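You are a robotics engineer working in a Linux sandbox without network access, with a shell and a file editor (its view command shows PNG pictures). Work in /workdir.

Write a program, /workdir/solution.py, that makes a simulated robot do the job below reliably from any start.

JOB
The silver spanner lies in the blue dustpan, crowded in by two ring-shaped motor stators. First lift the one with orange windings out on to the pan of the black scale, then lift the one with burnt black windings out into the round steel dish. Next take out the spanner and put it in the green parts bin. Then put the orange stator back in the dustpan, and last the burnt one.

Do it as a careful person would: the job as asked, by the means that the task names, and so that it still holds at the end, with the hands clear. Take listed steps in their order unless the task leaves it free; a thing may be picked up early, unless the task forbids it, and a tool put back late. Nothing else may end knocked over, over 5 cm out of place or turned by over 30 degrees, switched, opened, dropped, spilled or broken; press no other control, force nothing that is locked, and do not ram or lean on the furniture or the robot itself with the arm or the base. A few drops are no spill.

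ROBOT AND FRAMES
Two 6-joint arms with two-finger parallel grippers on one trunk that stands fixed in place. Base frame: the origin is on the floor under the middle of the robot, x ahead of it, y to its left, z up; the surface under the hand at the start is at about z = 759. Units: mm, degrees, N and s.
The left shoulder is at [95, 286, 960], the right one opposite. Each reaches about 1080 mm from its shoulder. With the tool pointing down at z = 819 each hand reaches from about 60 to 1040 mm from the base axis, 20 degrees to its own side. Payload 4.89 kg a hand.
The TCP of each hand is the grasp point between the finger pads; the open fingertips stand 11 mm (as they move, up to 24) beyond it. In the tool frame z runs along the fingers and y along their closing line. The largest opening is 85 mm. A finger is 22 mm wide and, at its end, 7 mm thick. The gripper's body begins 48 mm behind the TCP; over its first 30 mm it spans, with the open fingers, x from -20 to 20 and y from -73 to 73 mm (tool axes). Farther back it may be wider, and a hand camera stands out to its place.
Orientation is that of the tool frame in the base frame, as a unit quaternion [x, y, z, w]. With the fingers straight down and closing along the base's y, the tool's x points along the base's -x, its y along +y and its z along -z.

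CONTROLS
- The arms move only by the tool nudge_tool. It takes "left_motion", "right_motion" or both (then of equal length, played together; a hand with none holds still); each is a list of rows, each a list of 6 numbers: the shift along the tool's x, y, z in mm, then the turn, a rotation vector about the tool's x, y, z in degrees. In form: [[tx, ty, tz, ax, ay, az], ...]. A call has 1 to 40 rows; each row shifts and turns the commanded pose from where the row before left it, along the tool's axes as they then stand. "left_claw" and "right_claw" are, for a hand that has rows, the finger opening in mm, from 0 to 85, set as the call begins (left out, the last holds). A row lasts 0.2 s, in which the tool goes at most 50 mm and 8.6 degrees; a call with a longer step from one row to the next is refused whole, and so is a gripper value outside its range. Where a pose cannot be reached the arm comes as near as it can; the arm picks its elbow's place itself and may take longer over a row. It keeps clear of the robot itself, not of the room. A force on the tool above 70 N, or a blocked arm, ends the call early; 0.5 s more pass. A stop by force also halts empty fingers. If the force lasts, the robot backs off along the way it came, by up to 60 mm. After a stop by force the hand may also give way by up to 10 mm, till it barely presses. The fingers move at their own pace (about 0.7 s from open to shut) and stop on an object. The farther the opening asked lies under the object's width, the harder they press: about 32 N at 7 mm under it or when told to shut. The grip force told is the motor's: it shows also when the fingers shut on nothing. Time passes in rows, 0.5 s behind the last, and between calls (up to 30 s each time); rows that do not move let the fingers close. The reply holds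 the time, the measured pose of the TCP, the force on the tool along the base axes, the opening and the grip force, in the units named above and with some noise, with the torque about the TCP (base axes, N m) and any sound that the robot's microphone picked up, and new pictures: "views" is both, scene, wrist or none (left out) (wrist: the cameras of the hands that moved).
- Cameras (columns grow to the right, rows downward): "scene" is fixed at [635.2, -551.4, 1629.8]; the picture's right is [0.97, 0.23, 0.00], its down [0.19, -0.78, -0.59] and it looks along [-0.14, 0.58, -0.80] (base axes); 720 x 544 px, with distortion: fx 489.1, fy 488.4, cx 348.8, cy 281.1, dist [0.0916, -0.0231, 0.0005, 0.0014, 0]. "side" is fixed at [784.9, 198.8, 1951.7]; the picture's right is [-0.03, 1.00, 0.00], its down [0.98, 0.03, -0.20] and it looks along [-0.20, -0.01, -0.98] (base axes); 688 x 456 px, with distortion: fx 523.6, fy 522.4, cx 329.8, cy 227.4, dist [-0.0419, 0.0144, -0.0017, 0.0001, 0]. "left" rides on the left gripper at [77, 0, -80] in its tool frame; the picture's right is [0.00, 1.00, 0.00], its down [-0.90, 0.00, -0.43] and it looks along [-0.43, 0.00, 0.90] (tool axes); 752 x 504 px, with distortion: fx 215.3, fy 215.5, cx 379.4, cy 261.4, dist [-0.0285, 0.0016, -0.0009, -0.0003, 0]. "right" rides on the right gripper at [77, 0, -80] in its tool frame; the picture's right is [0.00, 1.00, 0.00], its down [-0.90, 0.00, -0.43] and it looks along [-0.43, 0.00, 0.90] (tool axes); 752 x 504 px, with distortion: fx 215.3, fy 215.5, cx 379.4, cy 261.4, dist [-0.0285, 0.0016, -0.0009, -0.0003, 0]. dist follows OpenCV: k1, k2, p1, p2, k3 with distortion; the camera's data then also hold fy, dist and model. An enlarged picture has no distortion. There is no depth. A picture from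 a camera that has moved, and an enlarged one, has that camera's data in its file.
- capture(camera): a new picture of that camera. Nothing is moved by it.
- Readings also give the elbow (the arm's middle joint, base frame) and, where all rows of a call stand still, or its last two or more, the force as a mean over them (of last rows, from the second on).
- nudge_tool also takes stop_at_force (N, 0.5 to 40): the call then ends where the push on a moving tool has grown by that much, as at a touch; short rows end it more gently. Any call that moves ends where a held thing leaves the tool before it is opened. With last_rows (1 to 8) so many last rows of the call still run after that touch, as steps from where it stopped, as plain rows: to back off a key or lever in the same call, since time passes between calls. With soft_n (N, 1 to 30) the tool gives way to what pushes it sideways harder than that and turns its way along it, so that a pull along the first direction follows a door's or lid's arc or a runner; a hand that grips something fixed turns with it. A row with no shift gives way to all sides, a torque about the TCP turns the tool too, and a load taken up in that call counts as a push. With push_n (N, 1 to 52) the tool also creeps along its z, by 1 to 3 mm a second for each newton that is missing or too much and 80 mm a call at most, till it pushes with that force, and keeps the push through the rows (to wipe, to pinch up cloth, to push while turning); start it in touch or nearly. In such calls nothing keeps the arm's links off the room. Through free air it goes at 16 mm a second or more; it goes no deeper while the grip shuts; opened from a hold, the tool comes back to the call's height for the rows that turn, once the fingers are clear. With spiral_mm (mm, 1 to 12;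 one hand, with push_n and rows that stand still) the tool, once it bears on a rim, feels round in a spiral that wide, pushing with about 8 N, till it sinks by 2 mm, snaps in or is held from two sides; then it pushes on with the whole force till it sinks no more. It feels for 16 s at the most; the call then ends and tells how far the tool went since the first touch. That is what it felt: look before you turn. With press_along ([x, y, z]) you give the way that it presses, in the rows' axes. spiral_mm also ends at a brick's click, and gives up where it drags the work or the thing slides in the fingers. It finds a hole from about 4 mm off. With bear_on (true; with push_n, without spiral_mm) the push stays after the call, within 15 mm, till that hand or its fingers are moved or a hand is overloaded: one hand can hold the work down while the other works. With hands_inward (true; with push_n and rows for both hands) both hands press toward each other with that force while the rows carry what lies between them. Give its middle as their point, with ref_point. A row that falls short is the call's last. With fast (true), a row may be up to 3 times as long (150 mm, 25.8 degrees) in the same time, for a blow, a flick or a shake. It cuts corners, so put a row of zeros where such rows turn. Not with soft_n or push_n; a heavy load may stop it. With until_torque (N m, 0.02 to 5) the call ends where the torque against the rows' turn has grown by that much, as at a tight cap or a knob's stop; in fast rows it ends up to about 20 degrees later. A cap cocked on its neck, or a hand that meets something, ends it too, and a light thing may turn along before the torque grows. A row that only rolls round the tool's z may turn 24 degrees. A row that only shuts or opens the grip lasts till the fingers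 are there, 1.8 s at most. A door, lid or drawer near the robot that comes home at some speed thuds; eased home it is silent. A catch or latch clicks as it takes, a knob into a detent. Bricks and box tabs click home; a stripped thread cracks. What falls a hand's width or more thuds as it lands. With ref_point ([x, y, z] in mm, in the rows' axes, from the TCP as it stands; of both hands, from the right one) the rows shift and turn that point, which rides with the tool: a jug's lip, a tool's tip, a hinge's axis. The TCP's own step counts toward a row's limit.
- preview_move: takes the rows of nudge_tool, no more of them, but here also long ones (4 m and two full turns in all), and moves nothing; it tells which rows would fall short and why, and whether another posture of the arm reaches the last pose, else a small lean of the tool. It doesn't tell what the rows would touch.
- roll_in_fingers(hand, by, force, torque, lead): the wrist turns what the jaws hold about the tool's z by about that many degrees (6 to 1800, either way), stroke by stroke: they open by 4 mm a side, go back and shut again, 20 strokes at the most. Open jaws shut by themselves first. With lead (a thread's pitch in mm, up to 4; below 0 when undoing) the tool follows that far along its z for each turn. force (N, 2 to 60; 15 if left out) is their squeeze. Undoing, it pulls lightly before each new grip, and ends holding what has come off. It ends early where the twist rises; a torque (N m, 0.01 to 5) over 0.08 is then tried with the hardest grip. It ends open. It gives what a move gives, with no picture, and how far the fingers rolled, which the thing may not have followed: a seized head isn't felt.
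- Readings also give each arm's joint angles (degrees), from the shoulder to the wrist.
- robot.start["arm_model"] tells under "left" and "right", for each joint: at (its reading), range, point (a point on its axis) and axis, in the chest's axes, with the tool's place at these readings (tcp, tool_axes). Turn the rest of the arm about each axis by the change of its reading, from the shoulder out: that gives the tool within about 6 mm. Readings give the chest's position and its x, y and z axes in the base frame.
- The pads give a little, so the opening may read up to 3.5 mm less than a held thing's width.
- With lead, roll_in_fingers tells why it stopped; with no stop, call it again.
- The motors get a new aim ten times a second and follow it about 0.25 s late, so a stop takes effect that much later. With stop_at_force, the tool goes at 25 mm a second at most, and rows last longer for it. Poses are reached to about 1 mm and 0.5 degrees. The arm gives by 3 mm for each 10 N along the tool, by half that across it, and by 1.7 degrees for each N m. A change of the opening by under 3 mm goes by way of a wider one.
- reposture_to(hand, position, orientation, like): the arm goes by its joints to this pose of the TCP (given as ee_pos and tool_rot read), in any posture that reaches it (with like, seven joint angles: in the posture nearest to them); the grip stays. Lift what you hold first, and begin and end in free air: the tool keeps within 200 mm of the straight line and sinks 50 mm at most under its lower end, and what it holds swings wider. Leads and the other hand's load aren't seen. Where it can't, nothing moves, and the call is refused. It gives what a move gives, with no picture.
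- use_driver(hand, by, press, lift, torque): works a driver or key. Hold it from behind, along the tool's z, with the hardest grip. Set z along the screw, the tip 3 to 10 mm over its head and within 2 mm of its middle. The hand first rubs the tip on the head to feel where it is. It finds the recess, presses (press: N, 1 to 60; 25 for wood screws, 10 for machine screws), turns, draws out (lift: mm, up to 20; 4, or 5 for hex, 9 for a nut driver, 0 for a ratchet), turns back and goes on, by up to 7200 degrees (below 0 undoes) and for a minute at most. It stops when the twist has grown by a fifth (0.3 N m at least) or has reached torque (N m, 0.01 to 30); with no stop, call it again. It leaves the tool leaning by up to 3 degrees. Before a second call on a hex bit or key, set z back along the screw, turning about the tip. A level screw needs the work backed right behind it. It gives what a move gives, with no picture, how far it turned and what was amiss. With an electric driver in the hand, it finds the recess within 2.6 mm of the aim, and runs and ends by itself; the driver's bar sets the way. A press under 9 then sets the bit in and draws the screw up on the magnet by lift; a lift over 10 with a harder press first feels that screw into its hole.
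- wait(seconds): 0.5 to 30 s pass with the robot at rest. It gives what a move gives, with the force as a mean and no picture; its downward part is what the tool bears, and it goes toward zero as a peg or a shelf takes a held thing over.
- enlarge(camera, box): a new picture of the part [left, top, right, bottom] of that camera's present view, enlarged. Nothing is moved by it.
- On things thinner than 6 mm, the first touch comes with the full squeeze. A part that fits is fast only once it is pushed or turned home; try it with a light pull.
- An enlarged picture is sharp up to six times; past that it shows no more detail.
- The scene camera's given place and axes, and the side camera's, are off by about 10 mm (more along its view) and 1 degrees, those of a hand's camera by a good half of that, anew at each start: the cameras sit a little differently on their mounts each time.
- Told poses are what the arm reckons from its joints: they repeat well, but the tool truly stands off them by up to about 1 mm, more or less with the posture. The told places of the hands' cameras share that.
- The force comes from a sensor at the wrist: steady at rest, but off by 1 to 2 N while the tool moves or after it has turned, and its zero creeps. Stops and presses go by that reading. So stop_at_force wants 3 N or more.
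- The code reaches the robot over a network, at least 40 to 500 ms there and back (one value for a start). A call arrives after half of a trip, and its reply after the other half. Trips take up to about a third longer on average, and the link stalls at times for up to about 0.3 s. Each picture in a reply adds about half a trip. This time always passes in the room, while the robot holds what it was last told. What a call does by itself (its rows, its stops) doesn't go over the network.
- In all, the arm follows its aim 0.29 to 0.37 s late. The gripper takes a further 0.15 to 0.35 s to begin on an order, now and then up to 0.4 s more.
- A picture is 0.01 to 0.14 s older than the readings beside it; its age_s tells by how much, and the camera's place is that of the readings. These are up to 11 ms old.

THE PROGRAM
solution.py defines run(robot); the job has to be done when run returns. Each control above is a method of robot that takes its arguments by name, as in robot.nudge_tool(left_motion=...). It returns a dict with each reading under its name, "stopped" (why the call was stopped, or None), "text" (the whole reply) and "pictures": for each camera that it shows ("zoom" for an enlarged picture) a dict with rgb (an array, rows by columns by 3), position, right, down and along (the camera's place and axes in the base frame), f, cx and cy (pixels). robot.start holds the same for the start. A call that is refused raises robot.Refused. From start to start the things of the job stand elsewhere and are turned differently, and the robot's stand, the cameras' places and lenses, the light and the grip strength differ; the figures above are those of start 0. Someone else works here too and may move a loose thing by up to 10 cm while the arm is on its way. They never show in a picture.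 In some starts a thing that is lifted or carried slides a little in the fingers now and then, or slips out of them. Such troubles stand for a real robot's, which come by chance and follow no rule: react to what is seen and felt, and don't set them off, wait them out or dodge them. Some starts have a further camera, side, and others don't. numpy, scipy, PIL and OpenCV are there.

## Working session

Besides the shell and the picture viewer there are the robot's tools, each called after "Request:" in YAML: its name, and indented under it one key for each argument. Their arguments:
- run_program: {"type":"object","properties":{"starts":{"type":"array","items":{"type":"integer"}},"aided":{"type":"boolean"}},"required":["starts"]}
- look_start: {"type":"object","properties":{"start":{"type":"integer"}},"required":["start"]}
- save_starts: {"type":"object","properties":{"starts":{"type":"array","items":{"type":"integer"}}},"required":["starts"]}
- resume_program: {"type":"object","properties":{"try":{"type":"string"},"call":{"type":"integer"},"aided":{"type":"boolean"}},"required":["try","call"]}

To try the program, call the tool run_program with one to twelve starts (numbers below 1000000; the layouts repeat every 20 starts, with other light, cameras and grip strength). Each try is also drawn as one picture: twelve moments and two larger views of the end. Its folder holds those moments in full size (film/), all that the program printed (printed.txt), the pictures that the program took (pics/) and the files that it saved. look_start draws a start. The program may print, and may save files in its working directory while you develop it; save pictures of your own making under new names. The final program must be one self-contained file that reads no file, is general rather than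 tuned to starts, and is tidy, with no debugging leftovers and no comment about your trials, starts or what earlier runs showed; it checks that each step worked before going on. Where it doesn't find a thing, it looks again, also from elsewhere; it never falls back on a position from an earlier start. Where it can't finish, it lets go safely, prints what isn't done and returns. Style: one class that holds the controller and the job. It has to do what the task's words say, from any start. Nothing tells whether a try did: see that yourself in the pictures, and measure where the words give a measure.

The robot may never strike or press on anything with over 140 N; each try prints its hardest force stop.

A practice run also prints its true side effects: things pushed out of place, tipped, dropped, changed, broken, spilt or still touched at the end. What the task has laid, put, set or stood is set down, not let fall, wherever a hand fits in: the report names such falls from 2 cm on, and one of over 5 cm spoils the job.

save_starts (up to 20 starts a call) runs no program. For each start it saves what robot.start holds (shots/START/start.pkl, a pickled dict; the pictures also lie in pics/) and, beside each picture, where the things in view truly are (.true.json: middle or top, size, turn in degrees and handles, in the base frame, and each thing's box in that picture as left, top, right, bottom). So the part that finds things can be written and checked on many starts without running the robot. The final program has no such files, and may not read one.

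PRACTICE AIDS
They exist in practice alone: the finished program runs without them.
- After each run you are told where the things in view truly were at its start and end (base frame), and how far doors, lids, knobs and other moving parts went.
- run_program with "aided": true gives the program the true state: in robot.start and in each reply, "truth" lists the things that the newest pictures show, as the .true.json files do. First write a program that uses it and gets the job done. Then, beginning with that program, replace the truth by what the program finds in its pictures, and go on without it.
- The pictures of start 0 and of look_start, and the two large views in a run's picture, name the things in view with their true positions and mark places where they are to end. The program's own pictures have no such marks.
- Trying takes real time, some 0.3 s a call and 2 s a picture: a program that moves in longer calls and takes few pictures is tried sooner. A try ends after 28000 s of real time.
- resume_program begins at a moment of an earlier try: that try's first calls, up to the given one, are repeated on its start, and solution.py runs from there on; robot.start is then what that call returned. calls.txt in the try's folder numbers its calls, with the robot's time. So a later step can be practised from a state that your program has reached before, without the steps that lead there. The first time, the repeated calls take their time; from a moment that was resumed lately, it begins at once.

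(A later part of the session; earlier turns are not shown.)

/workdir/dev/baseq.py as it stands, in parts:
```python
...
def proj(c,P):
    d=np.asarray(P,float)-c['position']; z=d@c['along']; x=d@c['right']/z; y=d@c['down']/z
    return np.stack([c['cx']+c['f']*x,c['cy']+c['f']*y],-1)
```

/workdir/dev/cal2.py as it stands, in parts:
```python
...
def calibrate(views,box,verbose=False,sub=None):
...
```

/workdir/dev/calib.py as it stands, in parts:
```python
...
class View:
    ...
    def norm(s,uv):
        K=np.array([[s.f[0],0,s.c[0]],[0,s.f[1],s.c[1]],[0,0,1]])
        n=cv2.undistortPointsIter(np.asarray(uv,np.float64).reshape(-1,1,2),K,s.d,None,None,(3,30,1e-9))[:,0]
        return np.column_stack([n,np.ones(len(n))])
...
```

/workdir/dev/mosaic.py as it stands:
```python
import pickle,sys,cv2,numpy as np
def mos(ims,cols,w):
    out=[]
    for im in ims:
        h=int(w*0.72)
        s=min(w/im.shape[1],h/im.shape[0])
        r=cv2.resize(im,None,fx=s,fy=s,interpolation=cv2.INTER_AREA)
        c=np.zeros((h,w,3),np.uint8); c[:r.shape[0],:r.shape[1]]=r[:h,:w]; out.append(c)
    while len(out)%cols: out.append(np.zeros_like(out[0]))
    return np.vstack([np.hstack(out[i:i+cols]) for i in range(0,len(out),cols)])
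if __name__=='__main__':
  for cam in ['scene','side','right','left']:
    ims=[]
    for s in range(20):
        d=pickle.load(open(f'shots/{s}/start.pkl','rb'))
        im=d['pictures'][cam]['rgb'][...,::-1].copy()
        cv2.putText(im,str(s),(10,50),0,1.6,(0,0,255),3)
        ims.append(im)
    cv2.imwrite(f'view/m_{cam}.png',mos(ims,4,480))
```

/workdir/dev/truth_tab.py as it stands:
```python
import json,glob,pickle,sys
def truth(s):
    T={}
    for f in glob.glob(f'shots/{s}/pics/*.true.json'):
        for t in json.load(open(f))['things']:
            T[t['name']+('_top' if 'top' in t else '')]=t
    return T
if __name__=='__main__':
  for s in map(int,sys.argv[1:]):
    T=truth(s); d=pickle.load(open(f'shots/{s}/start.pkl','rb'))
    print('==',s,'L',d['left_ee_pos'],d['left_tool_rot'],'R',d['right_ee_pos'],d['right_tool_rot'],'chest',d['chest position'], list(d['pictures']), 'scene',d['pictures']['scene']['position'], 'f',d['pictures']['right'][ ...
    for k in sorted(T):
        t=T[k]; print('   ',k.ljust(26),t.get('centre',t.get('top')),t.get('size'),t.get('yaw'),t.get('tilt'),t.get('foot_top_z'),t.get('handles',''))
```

View /workdir/view/c.png

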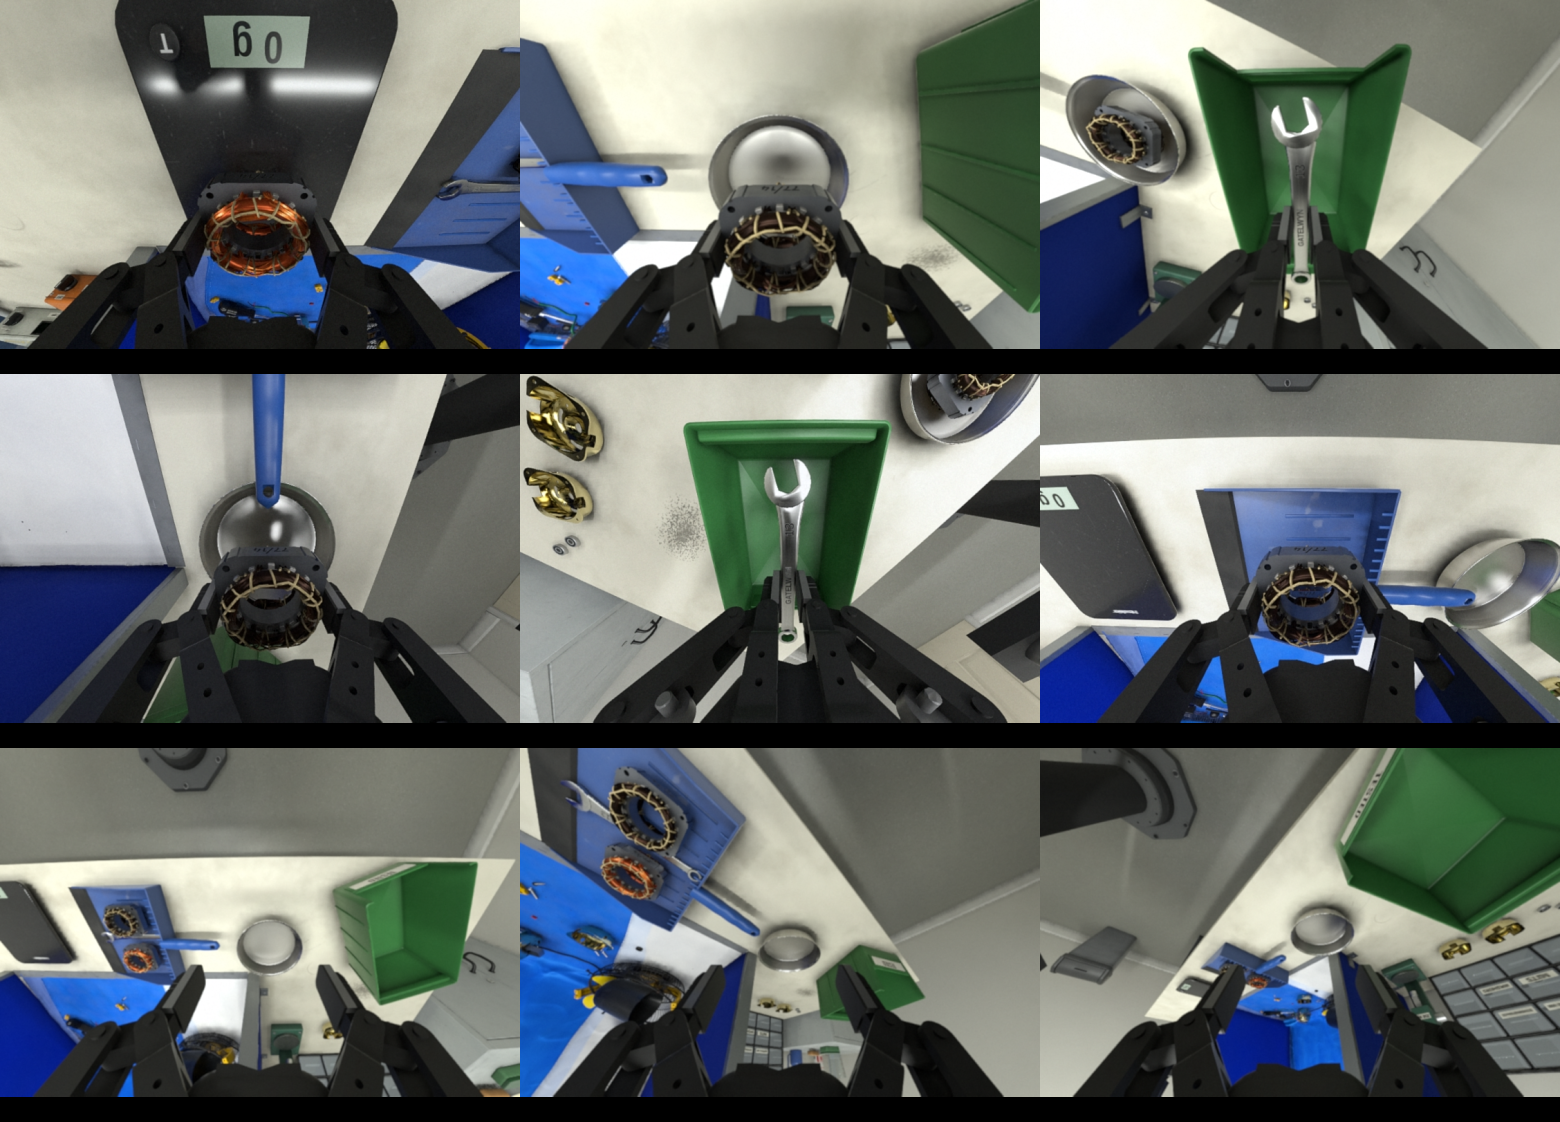

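```bash
cd /workdir; cat > /tmp/o.py <<'E'
import sys; sys.path.insert(0,'dev')
from cal2 import *
from truth_tab import truth
s=6
L=pickle.load(open(f'runs/004_start{s}/log.pkl','rb')); T=truth(s)
fix={h:calibrate([View(o['pictures'][h]) for t,o in L if t.startswith('cal') or t=='start'],(420,1000,-650,900))[0] for h in('right','left')}
def get(tag,h,k=0): 
    o=[o for t,o in L if t==tag][k]; return View(list(o['pictures'].values())[0] if 'zoom' in o['pictures'] else o['pictures'][h],fix[h])
def grid(v,c,hx,hy,z,res,step,rot=0):
    a=np.arange(-hx,hx,res); b=np.arange(-hy,hy,res); R=Rot.from_euler('z',rot,degrees=True).as_matrix()
    P=np.array([c[0],c[1],z])+a[:,None,None]*R[:,0]+b[None,:,None]*R[:,1]
    uv=v.proj(P).astype(np.float32); im=cv2.remap(v.rgb,uv[...,0],uv[...,1],cv2.INTER_CUBIC)[...,::-1].copy(); ov=im.copy()
    for k in range(-300,301,step):
        cv2.line(ov,(int((k+hy)/res),0),(int((k+hy)/res),2000),(0,255,0) if k else (0,0,255),1); cv2.line(ov,(0,int((k+hx)/res)),(2000,int((k+hx)/res)),(0,255,0) if k else (0,0,255),1)
    return cv2.addWeighted(im,.65,ov,.35,0)
def pad(im,h,w): c=np.zeros((h,w,3),np.uint8); c[:im.shape[0],:im.shape[1]]=im; return c
if __name__=='__main__':
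  sp=grid(get('A spanner','left'),T['spanner']['centre'],22,95,771,1/7,10)
  o=grid(get('A rewound stator','right'),T['rewound stator']['centre'],45,45,795,.2,10)
  b=grid(get('A burnt stator','left'),T['burnt stator']['centre'],45,45,795,.2,10)
  sc=grid(get('cal0','right'),T['scrap scale']['centre'],120,100,777,120/225,20)
  cv2.imwrite('view/c.png',np.vstack([pad(sp,312,1340),pad(np.hstack([o[:450],b[:450],sc[:450]]),450,1340)]))
E
python3 /tmp/o.py && echo ok
```

```text
ok
```

View /workdir/view/c.png

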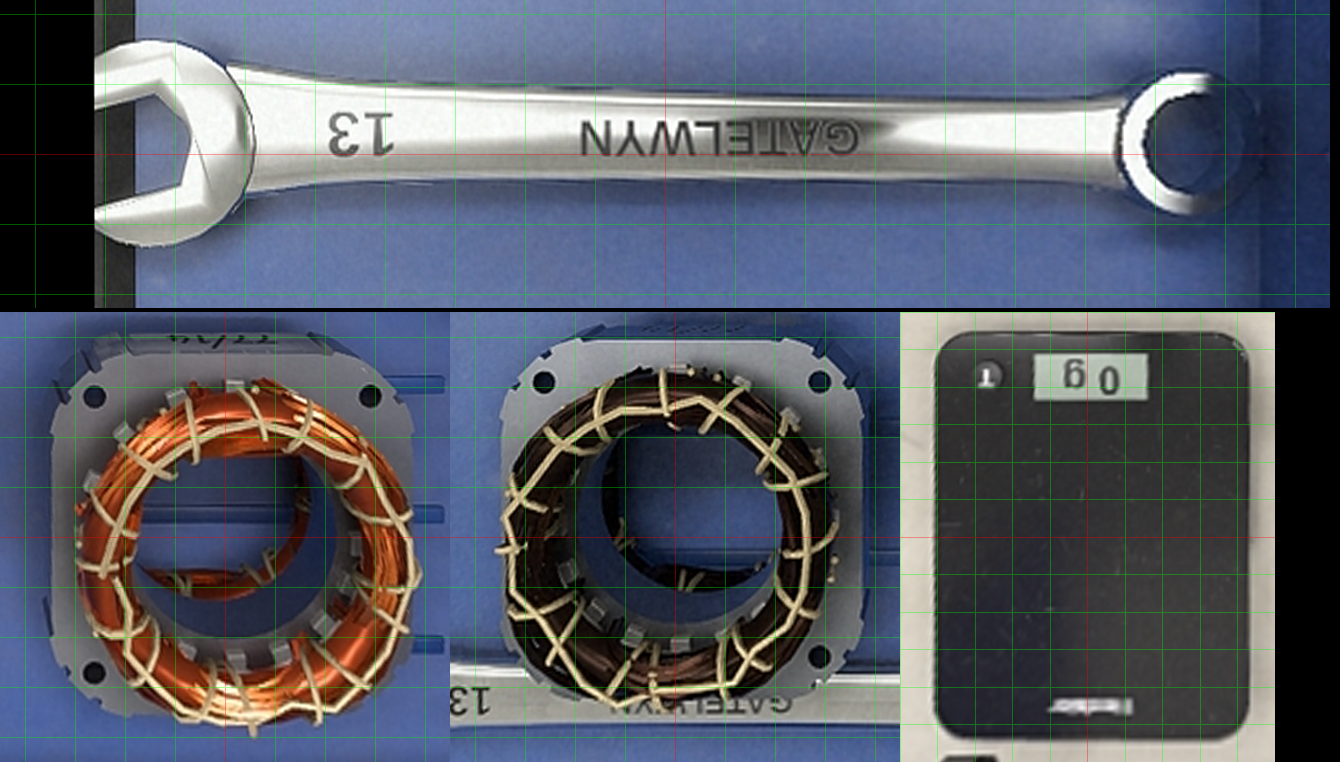

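```bash
cd /workdir; mkdir -p src; cat > src/p1_geom.py <<'E'
"""Clear a spanner out of a dustpan from between two motor stators, and put the stators back.

Every thing is found by laying a wire model of its edges over pictures from the hand cameras.
The same models, as sets of boxes, keep the hands clear of the things. Units: mm, degrees, N.
"""
import itertools
from types import SimpleNamespace as Record

import cv2
import numpy as np
from scipy import fft, ndimage
from scipy.optimize import least_squares
from scipy.spatial.transform import Rotation

BENCH = 759.0
X, Y, Z = np.eye(3)
FINGERS_DOWN = np.diag([-1.0, 1.0, -1.0])


# ---------------------------------------------------------------- geometry

def unit(v):
    return v / np.maximum(np.linalg.norm(v, axis=-1, keepdims=True), 1e-9)


def wrap(angle, period=360.0):
    return (angle + period / 2) % period - period / 2


def turn(vector):
    """The rotation matrix of a rotation vector in degrees."""
    return cv2.Rodrigues(np.radians(np.asarray(vector, float)))[0]


def turn_vector(rot):
    return Rotation.from_matrix(rot).as_rotvec(degrees=True)


def heading(v):
    return float(np.degrees(np.arctan2(v[1], v[0])))


def slope(axis):
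    """The angle between an axis and the vertical."""
    return float(np.degrees(np.arccos(min(1.0, abs(axis[2])))))


def pose(pos, rot=np.eye(3)):
    return Record(pos=np.array(pos, float), rot=np.array(rot, float))


def to_world(frame, points):
    return frame.pos + np.asarray(points, float) @ frame.rot.T


def to_local(frame, points):
    return (np.asarray(points, float) - frame.pos) @ frame.rot


def compose(frame, inner):
    return pose(to_world(frame, inner.pos), frame.rot @ inner.rot)


def relative(frame, other):
    return pose(to_local(frame, other.pos), frame.rot.T @ other.rot)


def shifted(frame, offset):
    return pose(frame.pos + offset, frame.rot)


def box(xs, ys, zs, rot=np.eye(3)):
    """A box between the given bounds, then turned about the origin."""
    bounds = np.array([xs, ys, zs], float)
    return Record(pos=rot @ bounds.mean(1), rot=rot, half=abs(bounds[:, 1] - bounds[:, 0]) / 2)


def placed(frame, boxes):
    return [Record(half=b.half, **vars(compose(frame, b))) for b in boxes]


def corners(b):
    return to_world(b, np.array(list(itertools.product((-1, 1), repeat=3))) * b.half)


def distance_to(boxes, points):
    """The least signed distance from any of the points to any of the boxes."""
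    least = np.inf
    centre = points.mean(0)
    radius = np.linalg.norm(points - centre, axis=1).max()
    for b in boxes:
        if np.linalg.norm(np.maximum(abs(to_local(b, centre)) - b.half, 0)) - radius < least:
            excess = abs(to_local(b, points)) - b.half
            least = min(least, (np.linalg.norm(np.maximum(excess, 0), axis=1) + np.minimum(excess.max(1), 0)).min())
    return float(least)


def hidden_by(boxes, eye, points, skin=4.0):
    """Which points have one of the boxes between them and the eye."""
    hidden = np.zeros(len(points), bool)
    end = 1 - skin / np.linalg.norm(points - eye, axis=1)
    for b in boxes:
        start = to_local(b, eye)
        rays = to_local(b, points) - start
        rays[abs(rays) < 1e-9] = 1e-9
        core = np.maximum(b.half - 1.0, 0.3)
        first, second = (-core - start) / rays, (core - start) / rays
        enter, leave = np.minimum(first, second).max(1), np.maximum(first, second).min(1)
        hidden |= (enter < leave) & (enter < end) & (leave > 0)
    return hidden

E
cat > src/p2_models.py <<'E'

# ---------------------------------------------------------------- shapes of the things and of the hand

def line(points, step, radius=0.0):
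    """Edge samples (point, tangent, radius) along a polyline; with a radius, both flanks of a tube."""
    points = np.array(points, float)
    along = np.r_[0, np.cumsum(np.linalg.norm(np.diff(points, axis=0), axis=1))]
    count = max(1, round(along[-1] / step))
    at = (np.arange(count) + 0.5) * along[-1] / count
    piece = np.searchsorted(along, at) - 1
    tangents = unit(points[piece + 1] - points[piece])
    samples = points[piece] + tangents * (at - along[piece])[:, None]
    return np.vstack([np.column_stack([samples, tangents, np.full(count, r)]) for r in {radius, -radius}])


def arc(x, y, z, r, start=0, end=360):
    angles = np.radians(np.linspace(start, end, 61))
    return np.column_stack([x + r * np.cos(angles), y + r * np.sin(angles), np.full(61, z)])


def rectangle(x0, x1, y0, y1, z):
    return [(x0, y0, z), (x1, y0, z), (x1, y1, z), (x0, y1, z), (x0, y0, z)]


def grid(xs, ys, z):
    return np.array([(x, y, z) for x in xs for y in ys], float)


def shape(edges, solids, patches, period, rest=0.0, loose=False):
    """edges: what shows as lines; solids: boxes; patches: (colour, points); period: turn after which it
    looks the same; rest: height of its origin over what it stands on; loose: it may lie in any attitude."""
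    return Record(edges=np.vstack(edges), solids=solids, patches=patches, period=period, rest=rest, loose=loose)


def scale_shape():
    """x points away from the display."""
    outline = np.vstack([arc(88 * sx, 63 * sy, 18, 22, a, a + 90)
                         for sx, sy, a in ((1, 1, 0), (-1, 1, 90), (-1, -1, 180), (1, -1, 270))])
    return shape([line(np.vstack([outline, outline[:1]]), 7), line(rectangle(-98, -73, -30, 30, 18), 6)],
                 [box((-110, 110), (-85, 85), (0, 18))],
                 [("dark", grid(range(-55, 100, 25), range(-70, 71, 28), 18))], 360)


def dustpan_shape():
    """y points along the handle; the origin is the middle of the floor."""
    edges = [line([(-122, 83, 48), (122, 83, 48)], 7), line([(-120, -133, 1), (120, -133, 1)], 7),
             line([(-120, -89, 3), (120, -89, 3)], 7), line([(0, 95, 42), (0, 200, 52)], 7, 11.5)]
    solids = [box((-122, 122), (-133, 83), (0, 3)), box((-123, 123), (74, 84), (0, 48)),
              box((-13, 13), (84, 150), (26, 60)), box((-13, 13), (150, 210), (36, 64))]
    for side in (-1, 1):
        edges.append(line([(122 * side, 83, 48), (122 * side, 31, 48), (121 * side, -125, 4)], 7))
        solids += [box((119 * side, 123 * side), (y0, y1), (0, top))
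                   for y0, y1, top in ((0, 83, 48), (-45, 0, 37), (-90, -45, 24), (-125, -90, 12))]
    blue = np.vstack([grid(range(-100, 101, 40), (-70, -50, 55), 3), grid((0,), range(100, 200, 10), 48)])
    return shape(edges, solids, [("blue", blue), ("dark", grid(range(-100, 101, 20), (-110,), 1))], 360)


def dish_shape():
    solids = [box((-50, 50), (-50, 50), (0, 14))]
    for angle in range(0, 360, 20):
        solids += [box((66, 75), (-13, 13), (26, 42), turn(Z * angle)), box((59, 68), (-12, 12), (0, 26), turn(Z * angle))]
    return shape([line(arc(0, 0, 42, 73), 5), line(arc(0, 0, 3, 58), 7)], solids, [], 0)


def bin_shape():
    """x points to the low, open end."""
    edges = [line([(115, -74, 124), (-116, -74, 124), (-116, 74, 124), (115, 74, 124)], 8),
             line(rectangle(-112, 90, -70, 70, 0), 10), line([(100, -70, 58), (100, 70, 58)], 10)]
    solids = [box((-112, 90), (-70, 70), (0, 3)), box((-117, -110), (-75, 75), (0, 125)), box((88, 102), (-70, 70), (0, 58))]
    for side in (-1, 1):
        edges += [line([(-112, 70 * side, 0), (-116, 74 * side, 124)], 10), line([(90, 70 * side, 0), (115, 74 * side, 124)], 10)]
        solids += [box((-117, 102), (68 * side, 74 * side), (0, 125)), box((102, 117), (68 * side, 74 * side), (70, 125))]
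    return shape(edges, solids, [("green", grid(range(-90, 81, 34), (-45, 0, 45), 58))], 360)


def stator_shape():
    """A square stack with a ring of windings on either face; z runs through the bore."""
    edges, solids = [], []
    for quarter in (turn(Z * angle) for angle in (0, 90, 180, 270)):
        for z in (9, -9):
            rim = np.vstack([(36.4, -24, z), arc(0, 0, z, 43.6, 33.4, 56.6)])
            edges += [line(rim @ quarter.T, 3), line(arc(27.6, 27.6, z, 2.2) @ quarter.T, 2.5)]
        solids += [box((22, 36.5), (-27, 27), (-9, 9), quarter), box((22, 43), (-9, 9), (-9, 9), quarter @ turn(Z * 45))]
    solids += [box((23, 31), (-12, 12), (-23, 23), turn(Z * angle)) for angle in range(0, 360, 45)]
    edges += [line(arc(0, 0, z, 27.7), 7, 4.6) for z in (16.5, -16.5)]
    return shape(edges, solids, [("warm", arc(0, 0, 16.5, 27.7)[::2])], 90, rest=23.4, loose=True)


def spanner_shape():
    """x points from the jaw to the ring."""
    edges = [line(arc(76, 0, 1, 10.3), 4), line(arc(76, 0, 1, 6.8), 4), line(arc(-73, 0, 1, 14.7, -125, 125), 4)]
    for side in (-1, 1):
        edges.append(line([(x, half * side, 1) for x, half in ((-60, 8.8), (-45, 7.2), (-9, 6.5), (48, 5.6), (64, 6.2))], 4))
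    solids = [box((-60, 66), (-7, 7), (-2, 2)), box((-87, -60), (-14, 14), (-3, 1)), box((66, 87), (-10, 10), (-4, 1))]
    return shape(edges, solids, [], 360, rest=5.0, loose=True)


SHAPES = {"scale": scale_shape(), "dustpan": dustpan_shape(), "dish": dish_shape(), "bin": bin_shape(),
          "orange stator": stator_shape(), "burnt stator": stator_shape(), "spanner": spanner_shape()}


def fingertip(opening):
    """How far the fingertips stand beyond the TCP: they swing forward as they close."""
    link = 57.2
    return 24.0 - link + np.sqrt(link ** 2 - (opening / 2 - 6) ** 2)


def hand_solids(opening):
    """The fingers (first eight boxes), the gripper's body and its camera, in the tool frame."""
    tip, gap = fingertip(opening), opening / 2
    boxes = []
    for side in (-1, 1):
        boxes += [box((-11, 11), (gap * side, (gap + 7) * side), (tip - 37, tip)),
                  box((-11, 11), (gap * side, (gap + 14) * side), (tip - 40, tip - 6)),
                  box((-19, 19), (gap * 0.8 * side, (gap + 20 + 0.12 * opening) * side), (tip - 62, tip - 38)),
                  box((-19, 19), (0, (62 + 0.12 * opening) * side), (-95, tip - 62))]
    return boxes + [box((-34, 34), (-38, 38), (-290, -92)), box((-55, -30), (-17, 17), (-120, -80)),
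                    box((30, 96), (-15, 15), (-130, -82))]


def surface_points(boxes, step=11.0):
    """Points along the edges and across the faces of boxes."""
    points = []
    for b in boxes:
        cells = np.array(list(itertools.product(*(np.linspace(-1, 1, 2 + min(int(2 * h / step), 5)) for h in b.half))))
        points.append(to_world(b, cells[abs(cells).max(1) == 1] * b.half))
    return np.vstack(points)

E
cat > src/p3_vision.py <<'E'

# ---------------------------------------------------------------- vision

def make_view(picture, mount=np.zeros(6), cover=()):
    """A picture with its camera. mount: how the camera sits off its told place; cover: boxes that ride with it."""
    told = pose(picture["position"], Rotation.from_matrix(
        np.column_stack([picture["right"], picture["down"], picture["along"]])).as_matrix())
    view = compose(told, pose(mount[:3], turn(mount[3:])))
    view.told, view.rgb = told, np.ascontiguousarray(picture["rgb"])
    view.focus = np.array([picture["f"], picture.get("fy", picture["f"])])
    view.centre = np.array([picture["cx"], picture["cy"]])
    view.lens = np.array(picture.get("dist", np.zeros(5)), float)
    view.clear = np.zeros(view.rgb.shape[:2], np.uint8)
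    view.clear[2:-2, 2:-2] = 1
    for b in cover:
        points = surface_points([Record(pos=b.pos, rot=b.rot, half=b.half + 2)], 30)
        points = points[to_local(view, points)[:, 2] > 15]
        if len(points) > 2:
            cv2.fillConvexPoly(view.clear, cv2.convexHull(project(view, points).astype(np.int32)), 0)
    view.gain = 215 / max(np.percentile(view.rgb[::4, ::4].max(2)[view.clear[::4, ::4] > 0], 92), 90)
    view.edges = edge_field(view.rgb, view.gain)
    view.grain = max(0.7, 3 * np.sqrt(np.percentile(np.linalg.norm(view.edges[::4, ::4], axis=2), 30)))
    return view


def project(view, points):
    local = to_local(view, points)
    depth = np.maximum(local[..., 2], 1.0)
    x, y = local[..., 0] / depth, local[..., 1] / depth
    k1, k2, p1, p2, k3 = view.lens[:5]
    r2 = np.minimum(x * x + y * y, 6.0)
    radial = 1 + r2 * (k1 + r2 * (k2 + r2 * k3))
    bent = np.stack([x * radial + 2 * p1 * x * y + p2 * (r2 + 2 * x * x),
                     y * radial + 2 * p2 * x * y + p1 * (r2 + 2 * y * y)], -1)
    return np.clip(bent * view.focus + view.centre, -5000, 5000).astype(np.float32)


def sample(image, pixels, method=cv2.INTER_LINEAR):
    """The image's values at a list or a table of pixels; zero outside it."""
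    table = pixels.reshape(len(pixels), -1, 2)
    return cv2.remap(image, table, None, method).reshape(pixels.shape[:-1] + image.shape[2:])


def edge_field(rgb, gain):
    """Per pixel, the squared colour gradient as a vector at twice its angle, so that its sign drops out."""
    lab = cv2.GaussianBlur(cv2.cvtColor(np.clip(rgb * np.float32(gain / 255), 0, 1), cv2.COLOR_RGB2Lab), (0, 0), 0.8)
    dx, dy = (cv2.Sobel(lab, cv2.CV_32F, i, 1 - i, scale=1 / 8) for i in (1, 0))
    return np.dstack([(dx * dx - dy * dy).sum(2), 2 * (dx * dy).sum(2)])


def colour_mask(colour, rgb, gain):
    r, g, b = np.moveaxis(rgb * np.float32(gain), -1, 0)
    if colour == "dark":
        return (np.maximum(r, b) < 105) & (b - r < 35) & (g - r < 20)
    if colour == "blue":
        return b - r > 0.25 * (b + 15)
    if colour == "felt":
        return b - np.maximum(r, g) > 0.56 * (b + 10)
    if colour == "green":
        return g - np.maximum(r, b) > 0.13 * (g + 15)
    if colour == "warm":
        return (r - b > 0.28 * (r + 12)) & (r > g)
    return (r - g > 0.3 * r) & (r - b > 0.45 * r) & (r > 95)


def level_map(view, area, z, cell):
    """The picture laid on the level z, rows along x and columns along y, and where it shows that level."""
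    xs, ys = np.meshgrid(np.arange(area[0], area[1], cell), np.arange(area[2], area[3], cell), indexing="ij")
    pixels = project(view, np.dstack([xs, ys, np.full(xs.shape, z)]))
    stride = np.median(np.linalg.norm(np.diff(pixels[::8], axis=1), axis=2))
    image = cv2.GaussianBlur(view.rgb, (0, 0), min(0.4 * stride, 5)) if stride > 1.5 else view.rgb
    return sample(image, pixels), sample(view.clear, pixels, cv2.INTER_NEAREST)


def search(model, views, area, z, cell, count=6):
    """The likeliest poses of a model that lies level with its origin at height z, within the area."""
    radius = np.linalg.norm(model.edges[:, :2], axis=1).max() + cell * 3
    pad = int(radius / cell)
    wide = (area[0] - pad * cell, area[1] + pad * cell, area[2] - pad * cell, area[3] + pad * cell)
    edges = model.edges[(abs(model.edges[:, 5]) < 0.5) & (model.edges[:, 2] > -1)]
    points = edges[:, :3] + np.cross(edges[:, 3:6], Z) * edges[:, 6:]
    normals = np.exp(-2j * np.arctan2(edges[:, 3], -edges[:, 4])) / len(edges)
    band = max(8.0, 4 * cell)
    layers = []
    for key in np.unique(np.round(points[:, 2] / band)):
        chosen = np.round(points[:, 2] / band) == key
        layers.append((None, points[chosen], normals[chosen]))
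    layers += [(colour, spots, np.full(len(spots), 0.35 / len(spots) / len(model.patches))) for colour, spots in model.patches]
    spectra = []
    for colour, spots, _ in layers:
        total, seen = 0, 0
        for view in views:
            rgb, clear = level_map(view, wide, z + spots[:, 2].mean(), cell)
            if colour:
                evidence = colour_mask(colour, rgb, view.gain).astype(np.float32)
            else:
                field = edge_field(rgb, view.gain)
                power = np.linalg.norm(field, axis=2)
                evidence = (-field[..., 0] + 1j * field[..., 1]) / (0.5 * power + 0.7 * cv2.GaussianBlur(power, (0, 0), 2.5) + 2)
            clear = cv2.erode(clear, np.ones((5, 5), np.uint8))
            total, seen = total + evidence * clear, seen + clear
        rows, columns = total.shape
        size = (fft.next_fast_len(rows), fft.next_fast_len(columns))
        spectra.append(fft.fft2((total / np.maximum(seen, 1)).astype(np.complex64), size))
    best, best_yaw = np.full(size, -np.inf), np.zeros(size)
    for yaw in np.linspace(0, model.period, max(1, int(np.radians(model.period) * radius / cell / 2.2)), endpoint=False):
        total = 0
        for (colour, spots, weights), spectrum in zip(layers, spectra):
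            cells = np.round(spots @ turn(Z * yaw).T / cell).astype(int)
            kernel = np.zeros(size, np.complex64)
            np.add.at(kernel, (-cells[:, 0], -cells[:, 1]), weights * (1 if colour else np.exp(-2j * np.radians(yaw))))
            total = total + spectrum * fft.fft2(kernel)
        score = fft.ifft2(total).real
        best_yaw[score > best] = yaw
        best = np.maximum(best, score)
    best, best_yaw = best[pad:rows - pad, pad:columns - pad], best_yaw[pad:rows - pad, pad:columns - pad]
    peaks = np.argwhere(best == ndimage.maximum_filter(best, 5))
    peaks = peaks[np.argsort(-best[tuple(peaks.T)])[:count]]
    return [pose([area[0] + i * cell, area[2] + j * cell, z], turn(Z * best_yaw[i, j])) for i, j in peaks]


def match_edges(view, points, tangents, radii, reach):
    """For each edge sample: its normal across the line of sight, how far along it the picture has a like edge
    (within about the reach), and how plain that edge is, from 0 to 1."""
    normals = unit(np.cross(tangents, points - view.pos))
    points = points + normals * radii[:, None]
    pixel = np.linalg.norm(points - view.pos, axis=1).mean() / view.focus[0]
    reach = max(reach, 0.8 * pixel)
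    steps = np.linspace(-2 * reach, 2 * reach, 2 * int(np.clip(3 * reach / pixel, 6, 40)) + 1)
    run = project(view, points + tangents) - project(view, points)
    across = 2 * np.arctan2(run[:, 0], -run[:, 1])
    field = sample(view.edges, project(view, points[:, None] + steps[:, None] * normals[:, None]))
    along = field[..., 0] * np.cos(across)[:, None] + field[..., 1] * np.sin(across)[:, None]
    strength = np.sqrt(np.maximum(along, 0))
    before, here, after = strength[:, :-2], strength[:, 1:-1], strength[:, 2:]
    aligned = (along > 0.75 * np.linalg.norm(field, axis=2))[:, 1:-1]
    plain = ((here > before) & (here >= after) & aligned) * here ** 2 / (here ** 2 + view.grain ** 2)
    plain = plain * np.exp(-0.5 * (steps[1:-1] / reach) ** 2)
    pick = (np.arange(len(points)), (plain * here ** 0.25).argmax(1))
    bend = np.minimum(before[pick] - 2 * here[pick] + after[pick], -1e-6)
    offsets = steps[1:-1][pick[1]] + np.clip((before[pick] - after[pick]) / (2 * bend), -0.5, 0.5) * (steps[1] - steps[0])
    return normals, offsets, plain[pick]


def visible_edges(model, frame, view, others):
    points = to_world(frame, model.edges[:, :3])
    shown = sample(view.clear, project(view, points), cv2.INTER_NEAREST) > 0
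    flanks = points + unit(np.cross(model.edges[:, 3:6] @ frame.rot.T, points - view.pos)) * model.edges[:, 6:] * 1.4
    return model.edges[shown & ~hidden_by(placed(frame, model.solids) + list(others), view.pos, flanks)]


def fit(model, frame, views, others=(), level=True, reach=6.0):
    """Draw a model on to the edges in the views. A level fit keeps its height and tilt. The result has a
    quality (the share of its visible edges that the pictures bear out) and how much of it was visible."""
    frame = pose(frame.pos, frame.rot)
    lever = np.linalg.norm(model.edges[:, :3], axis=1).mean()
    free = np.array([1, 1, not level, not level, not level, model.period > 0], bool)
    reaches = [r for r in (10, 6, 6, 4, 4, 2.5, 2.5, 1.6, 1.2, 1.0, 1.0) if r <= reach]
    for index, reach in enumerate(reaches):
        if index % 3 == 0:
            shown = [(view, visible_edges(model, frame, view, others)) for view in views]
            shown = [(view, edges) for view, edges in shown if len(edges) > 5]
        if not shown:
            return Record(quality=0.0, share=0.0, **vars(frame))
        rows, offsets, plain = [], [], []
        for view, edges in shown:
            points = to_world(frame, edges[:, :3])
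            normals, offset, weight = match_edges(view, points, edges[:, 3:6] @ frame.rot.T, edges[:, 6], reach)
            rows.append(np.hstack([normals, np.cross(points - frame.pos, normals) / lever])[:, free])
            offsets.append(offset)
            plain.append(weight)
        rows, offsets, plain = np.vstack(rows), np.concatenate(offsets), np.concatenate(plain)
        step, weights = np.zeros(6), plain
        for _ in range(3):
            step[free] = np.linalg.solve(rows.T @ (rows * weights[:, None]) + 0.1 * np.eye(free.sum()), rows.T @ (offsets * weights))
            weights = plain / (1 + ((offsets - rows @ step[free]) / (0.5 * reach)) ** 2)
        frame = pose(frame.pos + step[:3], turn(np.degrees(step[3:] / lever)) @ frame.rot)
    return Record(quality=float(plain.mean()), share=max(len(edges) for _, edges in shown) / len(model.edges), **vars(frame))


def colour_share(colour, points, views, others=()):
    """The share of the visible points that have this colour."""
    hits = []
    for view in views:
        pixels = project(view, points)
        shown = (sample(view.clear, pixels, cv2.INTER_NEAREST) > 0) & ~hidden_by(others, view.pos, points)
        hits += list(colour_mask(colour, sample(view.rgb, pixels), view.gain)[shown])
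    return float(np.mean(hits)) if hits else 0.0

E
cat > dev/lib.py <<'E'
import pickle,sys,time,glob
for f in sorted(glob.glob('/workdir/src/p[1-4]*.py')): exec(compile(open(f).read(),f,'exec'))
np.set_printoptions(precision=1,suppress=True,linewidth=200)
from truth_tab import truth
from mosaic import mos
import cal2
def true_pose(name,T):
    def rz(a): return turn(Z*a)
    if name=='scale': t=T['scrap scale pan_top']; R=rz(t['yaw']+90); return pose(np.r_[t['top'][:2],BENCH]-R[:,0]*18,R)
    if name=='dustpan': t=T['dustpan_top']; return pose(np.r_[t['top'][:2],BENCH],rz(t['yaw']+90))
    if name=='dish': return pose(np.r_[T['dish_top']['top'][:2],BENCH])
    if name=='bin': t=T['box for tested parts']; return pose(np.r_[t['centre'][:2],BENCH],rz(t['yaw']-90))
    t=T[{'orange stator':'rewound stator'}.get(name,name)]
    return pose(t['centre'],rz(t['yaw']+180))
def err(name,f,t):
    m=SHAPES[name]; return f"d {f.pos-t.pos} yaw {wrap(heading(f.rot[:,0])-heading(t.rot[:,0]),m.period or 1e-3):5.1f} tilt {slope(f.rot[:,2]):4.1f} q {getattr(f,'quality',0):.2f} sh {getattr(f,'share',0):.2f}"
def draw(view,model,frame,im=None,others=(),crop=None):
    if im is None: im=view.rgb[...,::-1].copy()
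    e=visible_edges(model,frame,view,others)
    if len(e):
        P=to_world(frame,e[:,:3]); n,off,w=match_edges(view,P,e[:,3:6]@frame.rot.T,e[:,6],1.0)
        for p,k in zip(project(view,P+n*e[:,6:]),w): cv2.circle(im,(int(p[0]*8),int(p[1]*8)),10,(0,255,0) if k>.4 else (0,0,255),-1,cv2.LINE_AA,3)
    return im
_c={}
def load_old(s):
    """views of the first aided runs: list of (tag,hand,view,truth)"""
    L=pickle.load(open(f'/workdir/runs/004_start{s}/log.pkl','rb'))
    fix={h:cal2.calibrate([cal2.View(o['pictures'][h]) for t,o in L if t.startswith('cal') or t=='start'],(420,1000,-650,900))[0] for h in('right','left')}
    T=truth(s); out=[]; last={}
    for t,o in L:
        if 'right_ee_pos' in o: last=o
        for x in o.get('truth') or []: T=dict(T); T[x['name']+('_top' if 'top' in x else '')]=x
        for c,p in o.get('pictures',{}).items():
            h=min(('left','right'),key=lambda h:np.linalg.norm(np.array(last[h+'_ee_pos'])-p['position']))
            if c in('scene','side'): continue
            tool=pose(last[h+'_ee_pos'],Rotation.from_quat(last[h+'_tool_rot']).as_matrix())
            cover=placed(tool,hand_solids(min(85,last[h+'_width']))[:8])
            out.append((t,h,(p,fix[h],cover),T))
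    return out
E
cat > /tmp/t1.py <<'E'
import sys; sys.path.insert(0,'dev')
from lib import *
ims=[]
for s in (6,9,13):
    D=load_old(s); T=D[0][3]
    V={h:[make_view(*v) for t,hh,v,_ in D if hh==h and t.startswith('cal')] for h in('left','right')}
    for n,h in (('scale','right'),('dustpan','right'),('dish','left'),('bin','left'),('orange stator','right'),('spanner','right')):
        t=true_pose(n,T); t0=time.time(); f=fit(SHAPES[n],t,V[h]); print(s,n,err(n,f,t),round(time.time()-t0,2))
    if s==9:
        for v in (V['right'][0],V['right'][3],V['left'][0],V['left'][2]):
            im=None
            for n in('scale','dustpan','dish','bin'): im=draw(v,SHAPES[n],true_pose(n,T),im)
            im[v.clear==0]//=2; im[v.clear==0]+=60
            ims.append(im[20:380])
cv2.imwrite('view/c.png',np.vstack([np.hstack(ims[:2]),np.hstack(ims[2:])]))
E
python3 /tmp/t1.py
```

```text
6 scale d [-0.37  2.58  0.  ] yaw   0.3 tilt  0.0 q 0.76 sh 1.00 0.02
6 dustpan d [-0.22  1.25  0.  ] yaw  -0.5 tilt  0.0 q 0.73 sh 0.93 0.04
6 dish d [-3.49  0.12  0.  ] yaw   0.0 tilt  0.0 q 0.56 sh 0.75 0.07
6 bin d [-0.96  0.77  0.  ] yaw  -0.2 tilt  0.0 q 0.72 sh 0.49 0.04
6 orange stator d [0.5  1.44 0.  ] yaw  -1.1 tilt  0.0 q 0.53 sh 0.57 0.04
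6 spanner d [-0.19  4.51  0.  ] yaw  -0.6 tilt  0.0 q 0.54 sh 1.00 0.02
9 scale d [-0.8   1.86  0.  ] yaw   0.3 tilt  0.0 q 0.65 sh 1.00 0.04
9 dustpan d [-1.22 -0.34  0.  ] yaw  -0.6 tilt  0.0 q 0.64 sh 0.92 0.05
9 dish d [-2.43 -0.29  0.  ] yaw   0.0 tilt  0.0 q 0.55 sh 0.77 0.06
9 bin d [-4.36  0.42  0.  ] yaw   1.7 tilt  0.0 q 0.60 sh 0.44 0.04
9 orange stator d [ 0.22 -0.48  0.  ] yaw  -2.1 tilt  0.0 q 0.46 sh 0.58 0.06
9 spanner d [-1.31  3.33  0.  ] yaw  -0.3 tilt  0.0 q 0.49 sh 1.00 0.04
13 scale d [0.66 1.97 0.  ] yaw   0.5 tilt  0.0 q 0.70 sh 1.00 0.02
13 dustpan d [-2.01  0.18  0.  ] yaw  -0.5 tilt  0.0 q 0.61 sh 0.93 0.04
13 dish d [-0.93  2.41  0.  ] yaw   0.0 tilt  0.0 q 0.41 sh 0.77 0.05
13 bin d [1.01 1.33 0.  ] yaw   0.8 tilt  0.0 q 0.62 sh 0.47 0.03
13 orange stator d [-0.65  0.33  0.  ] yaw  -2.0 tilt  0.0 q 0.54 sh 0.57 0.05
13 spanner d [-1.93  3.3   0.  ] yaw   0.2 tilt  0.0 q 0.51 sh 1.00 0.04
```

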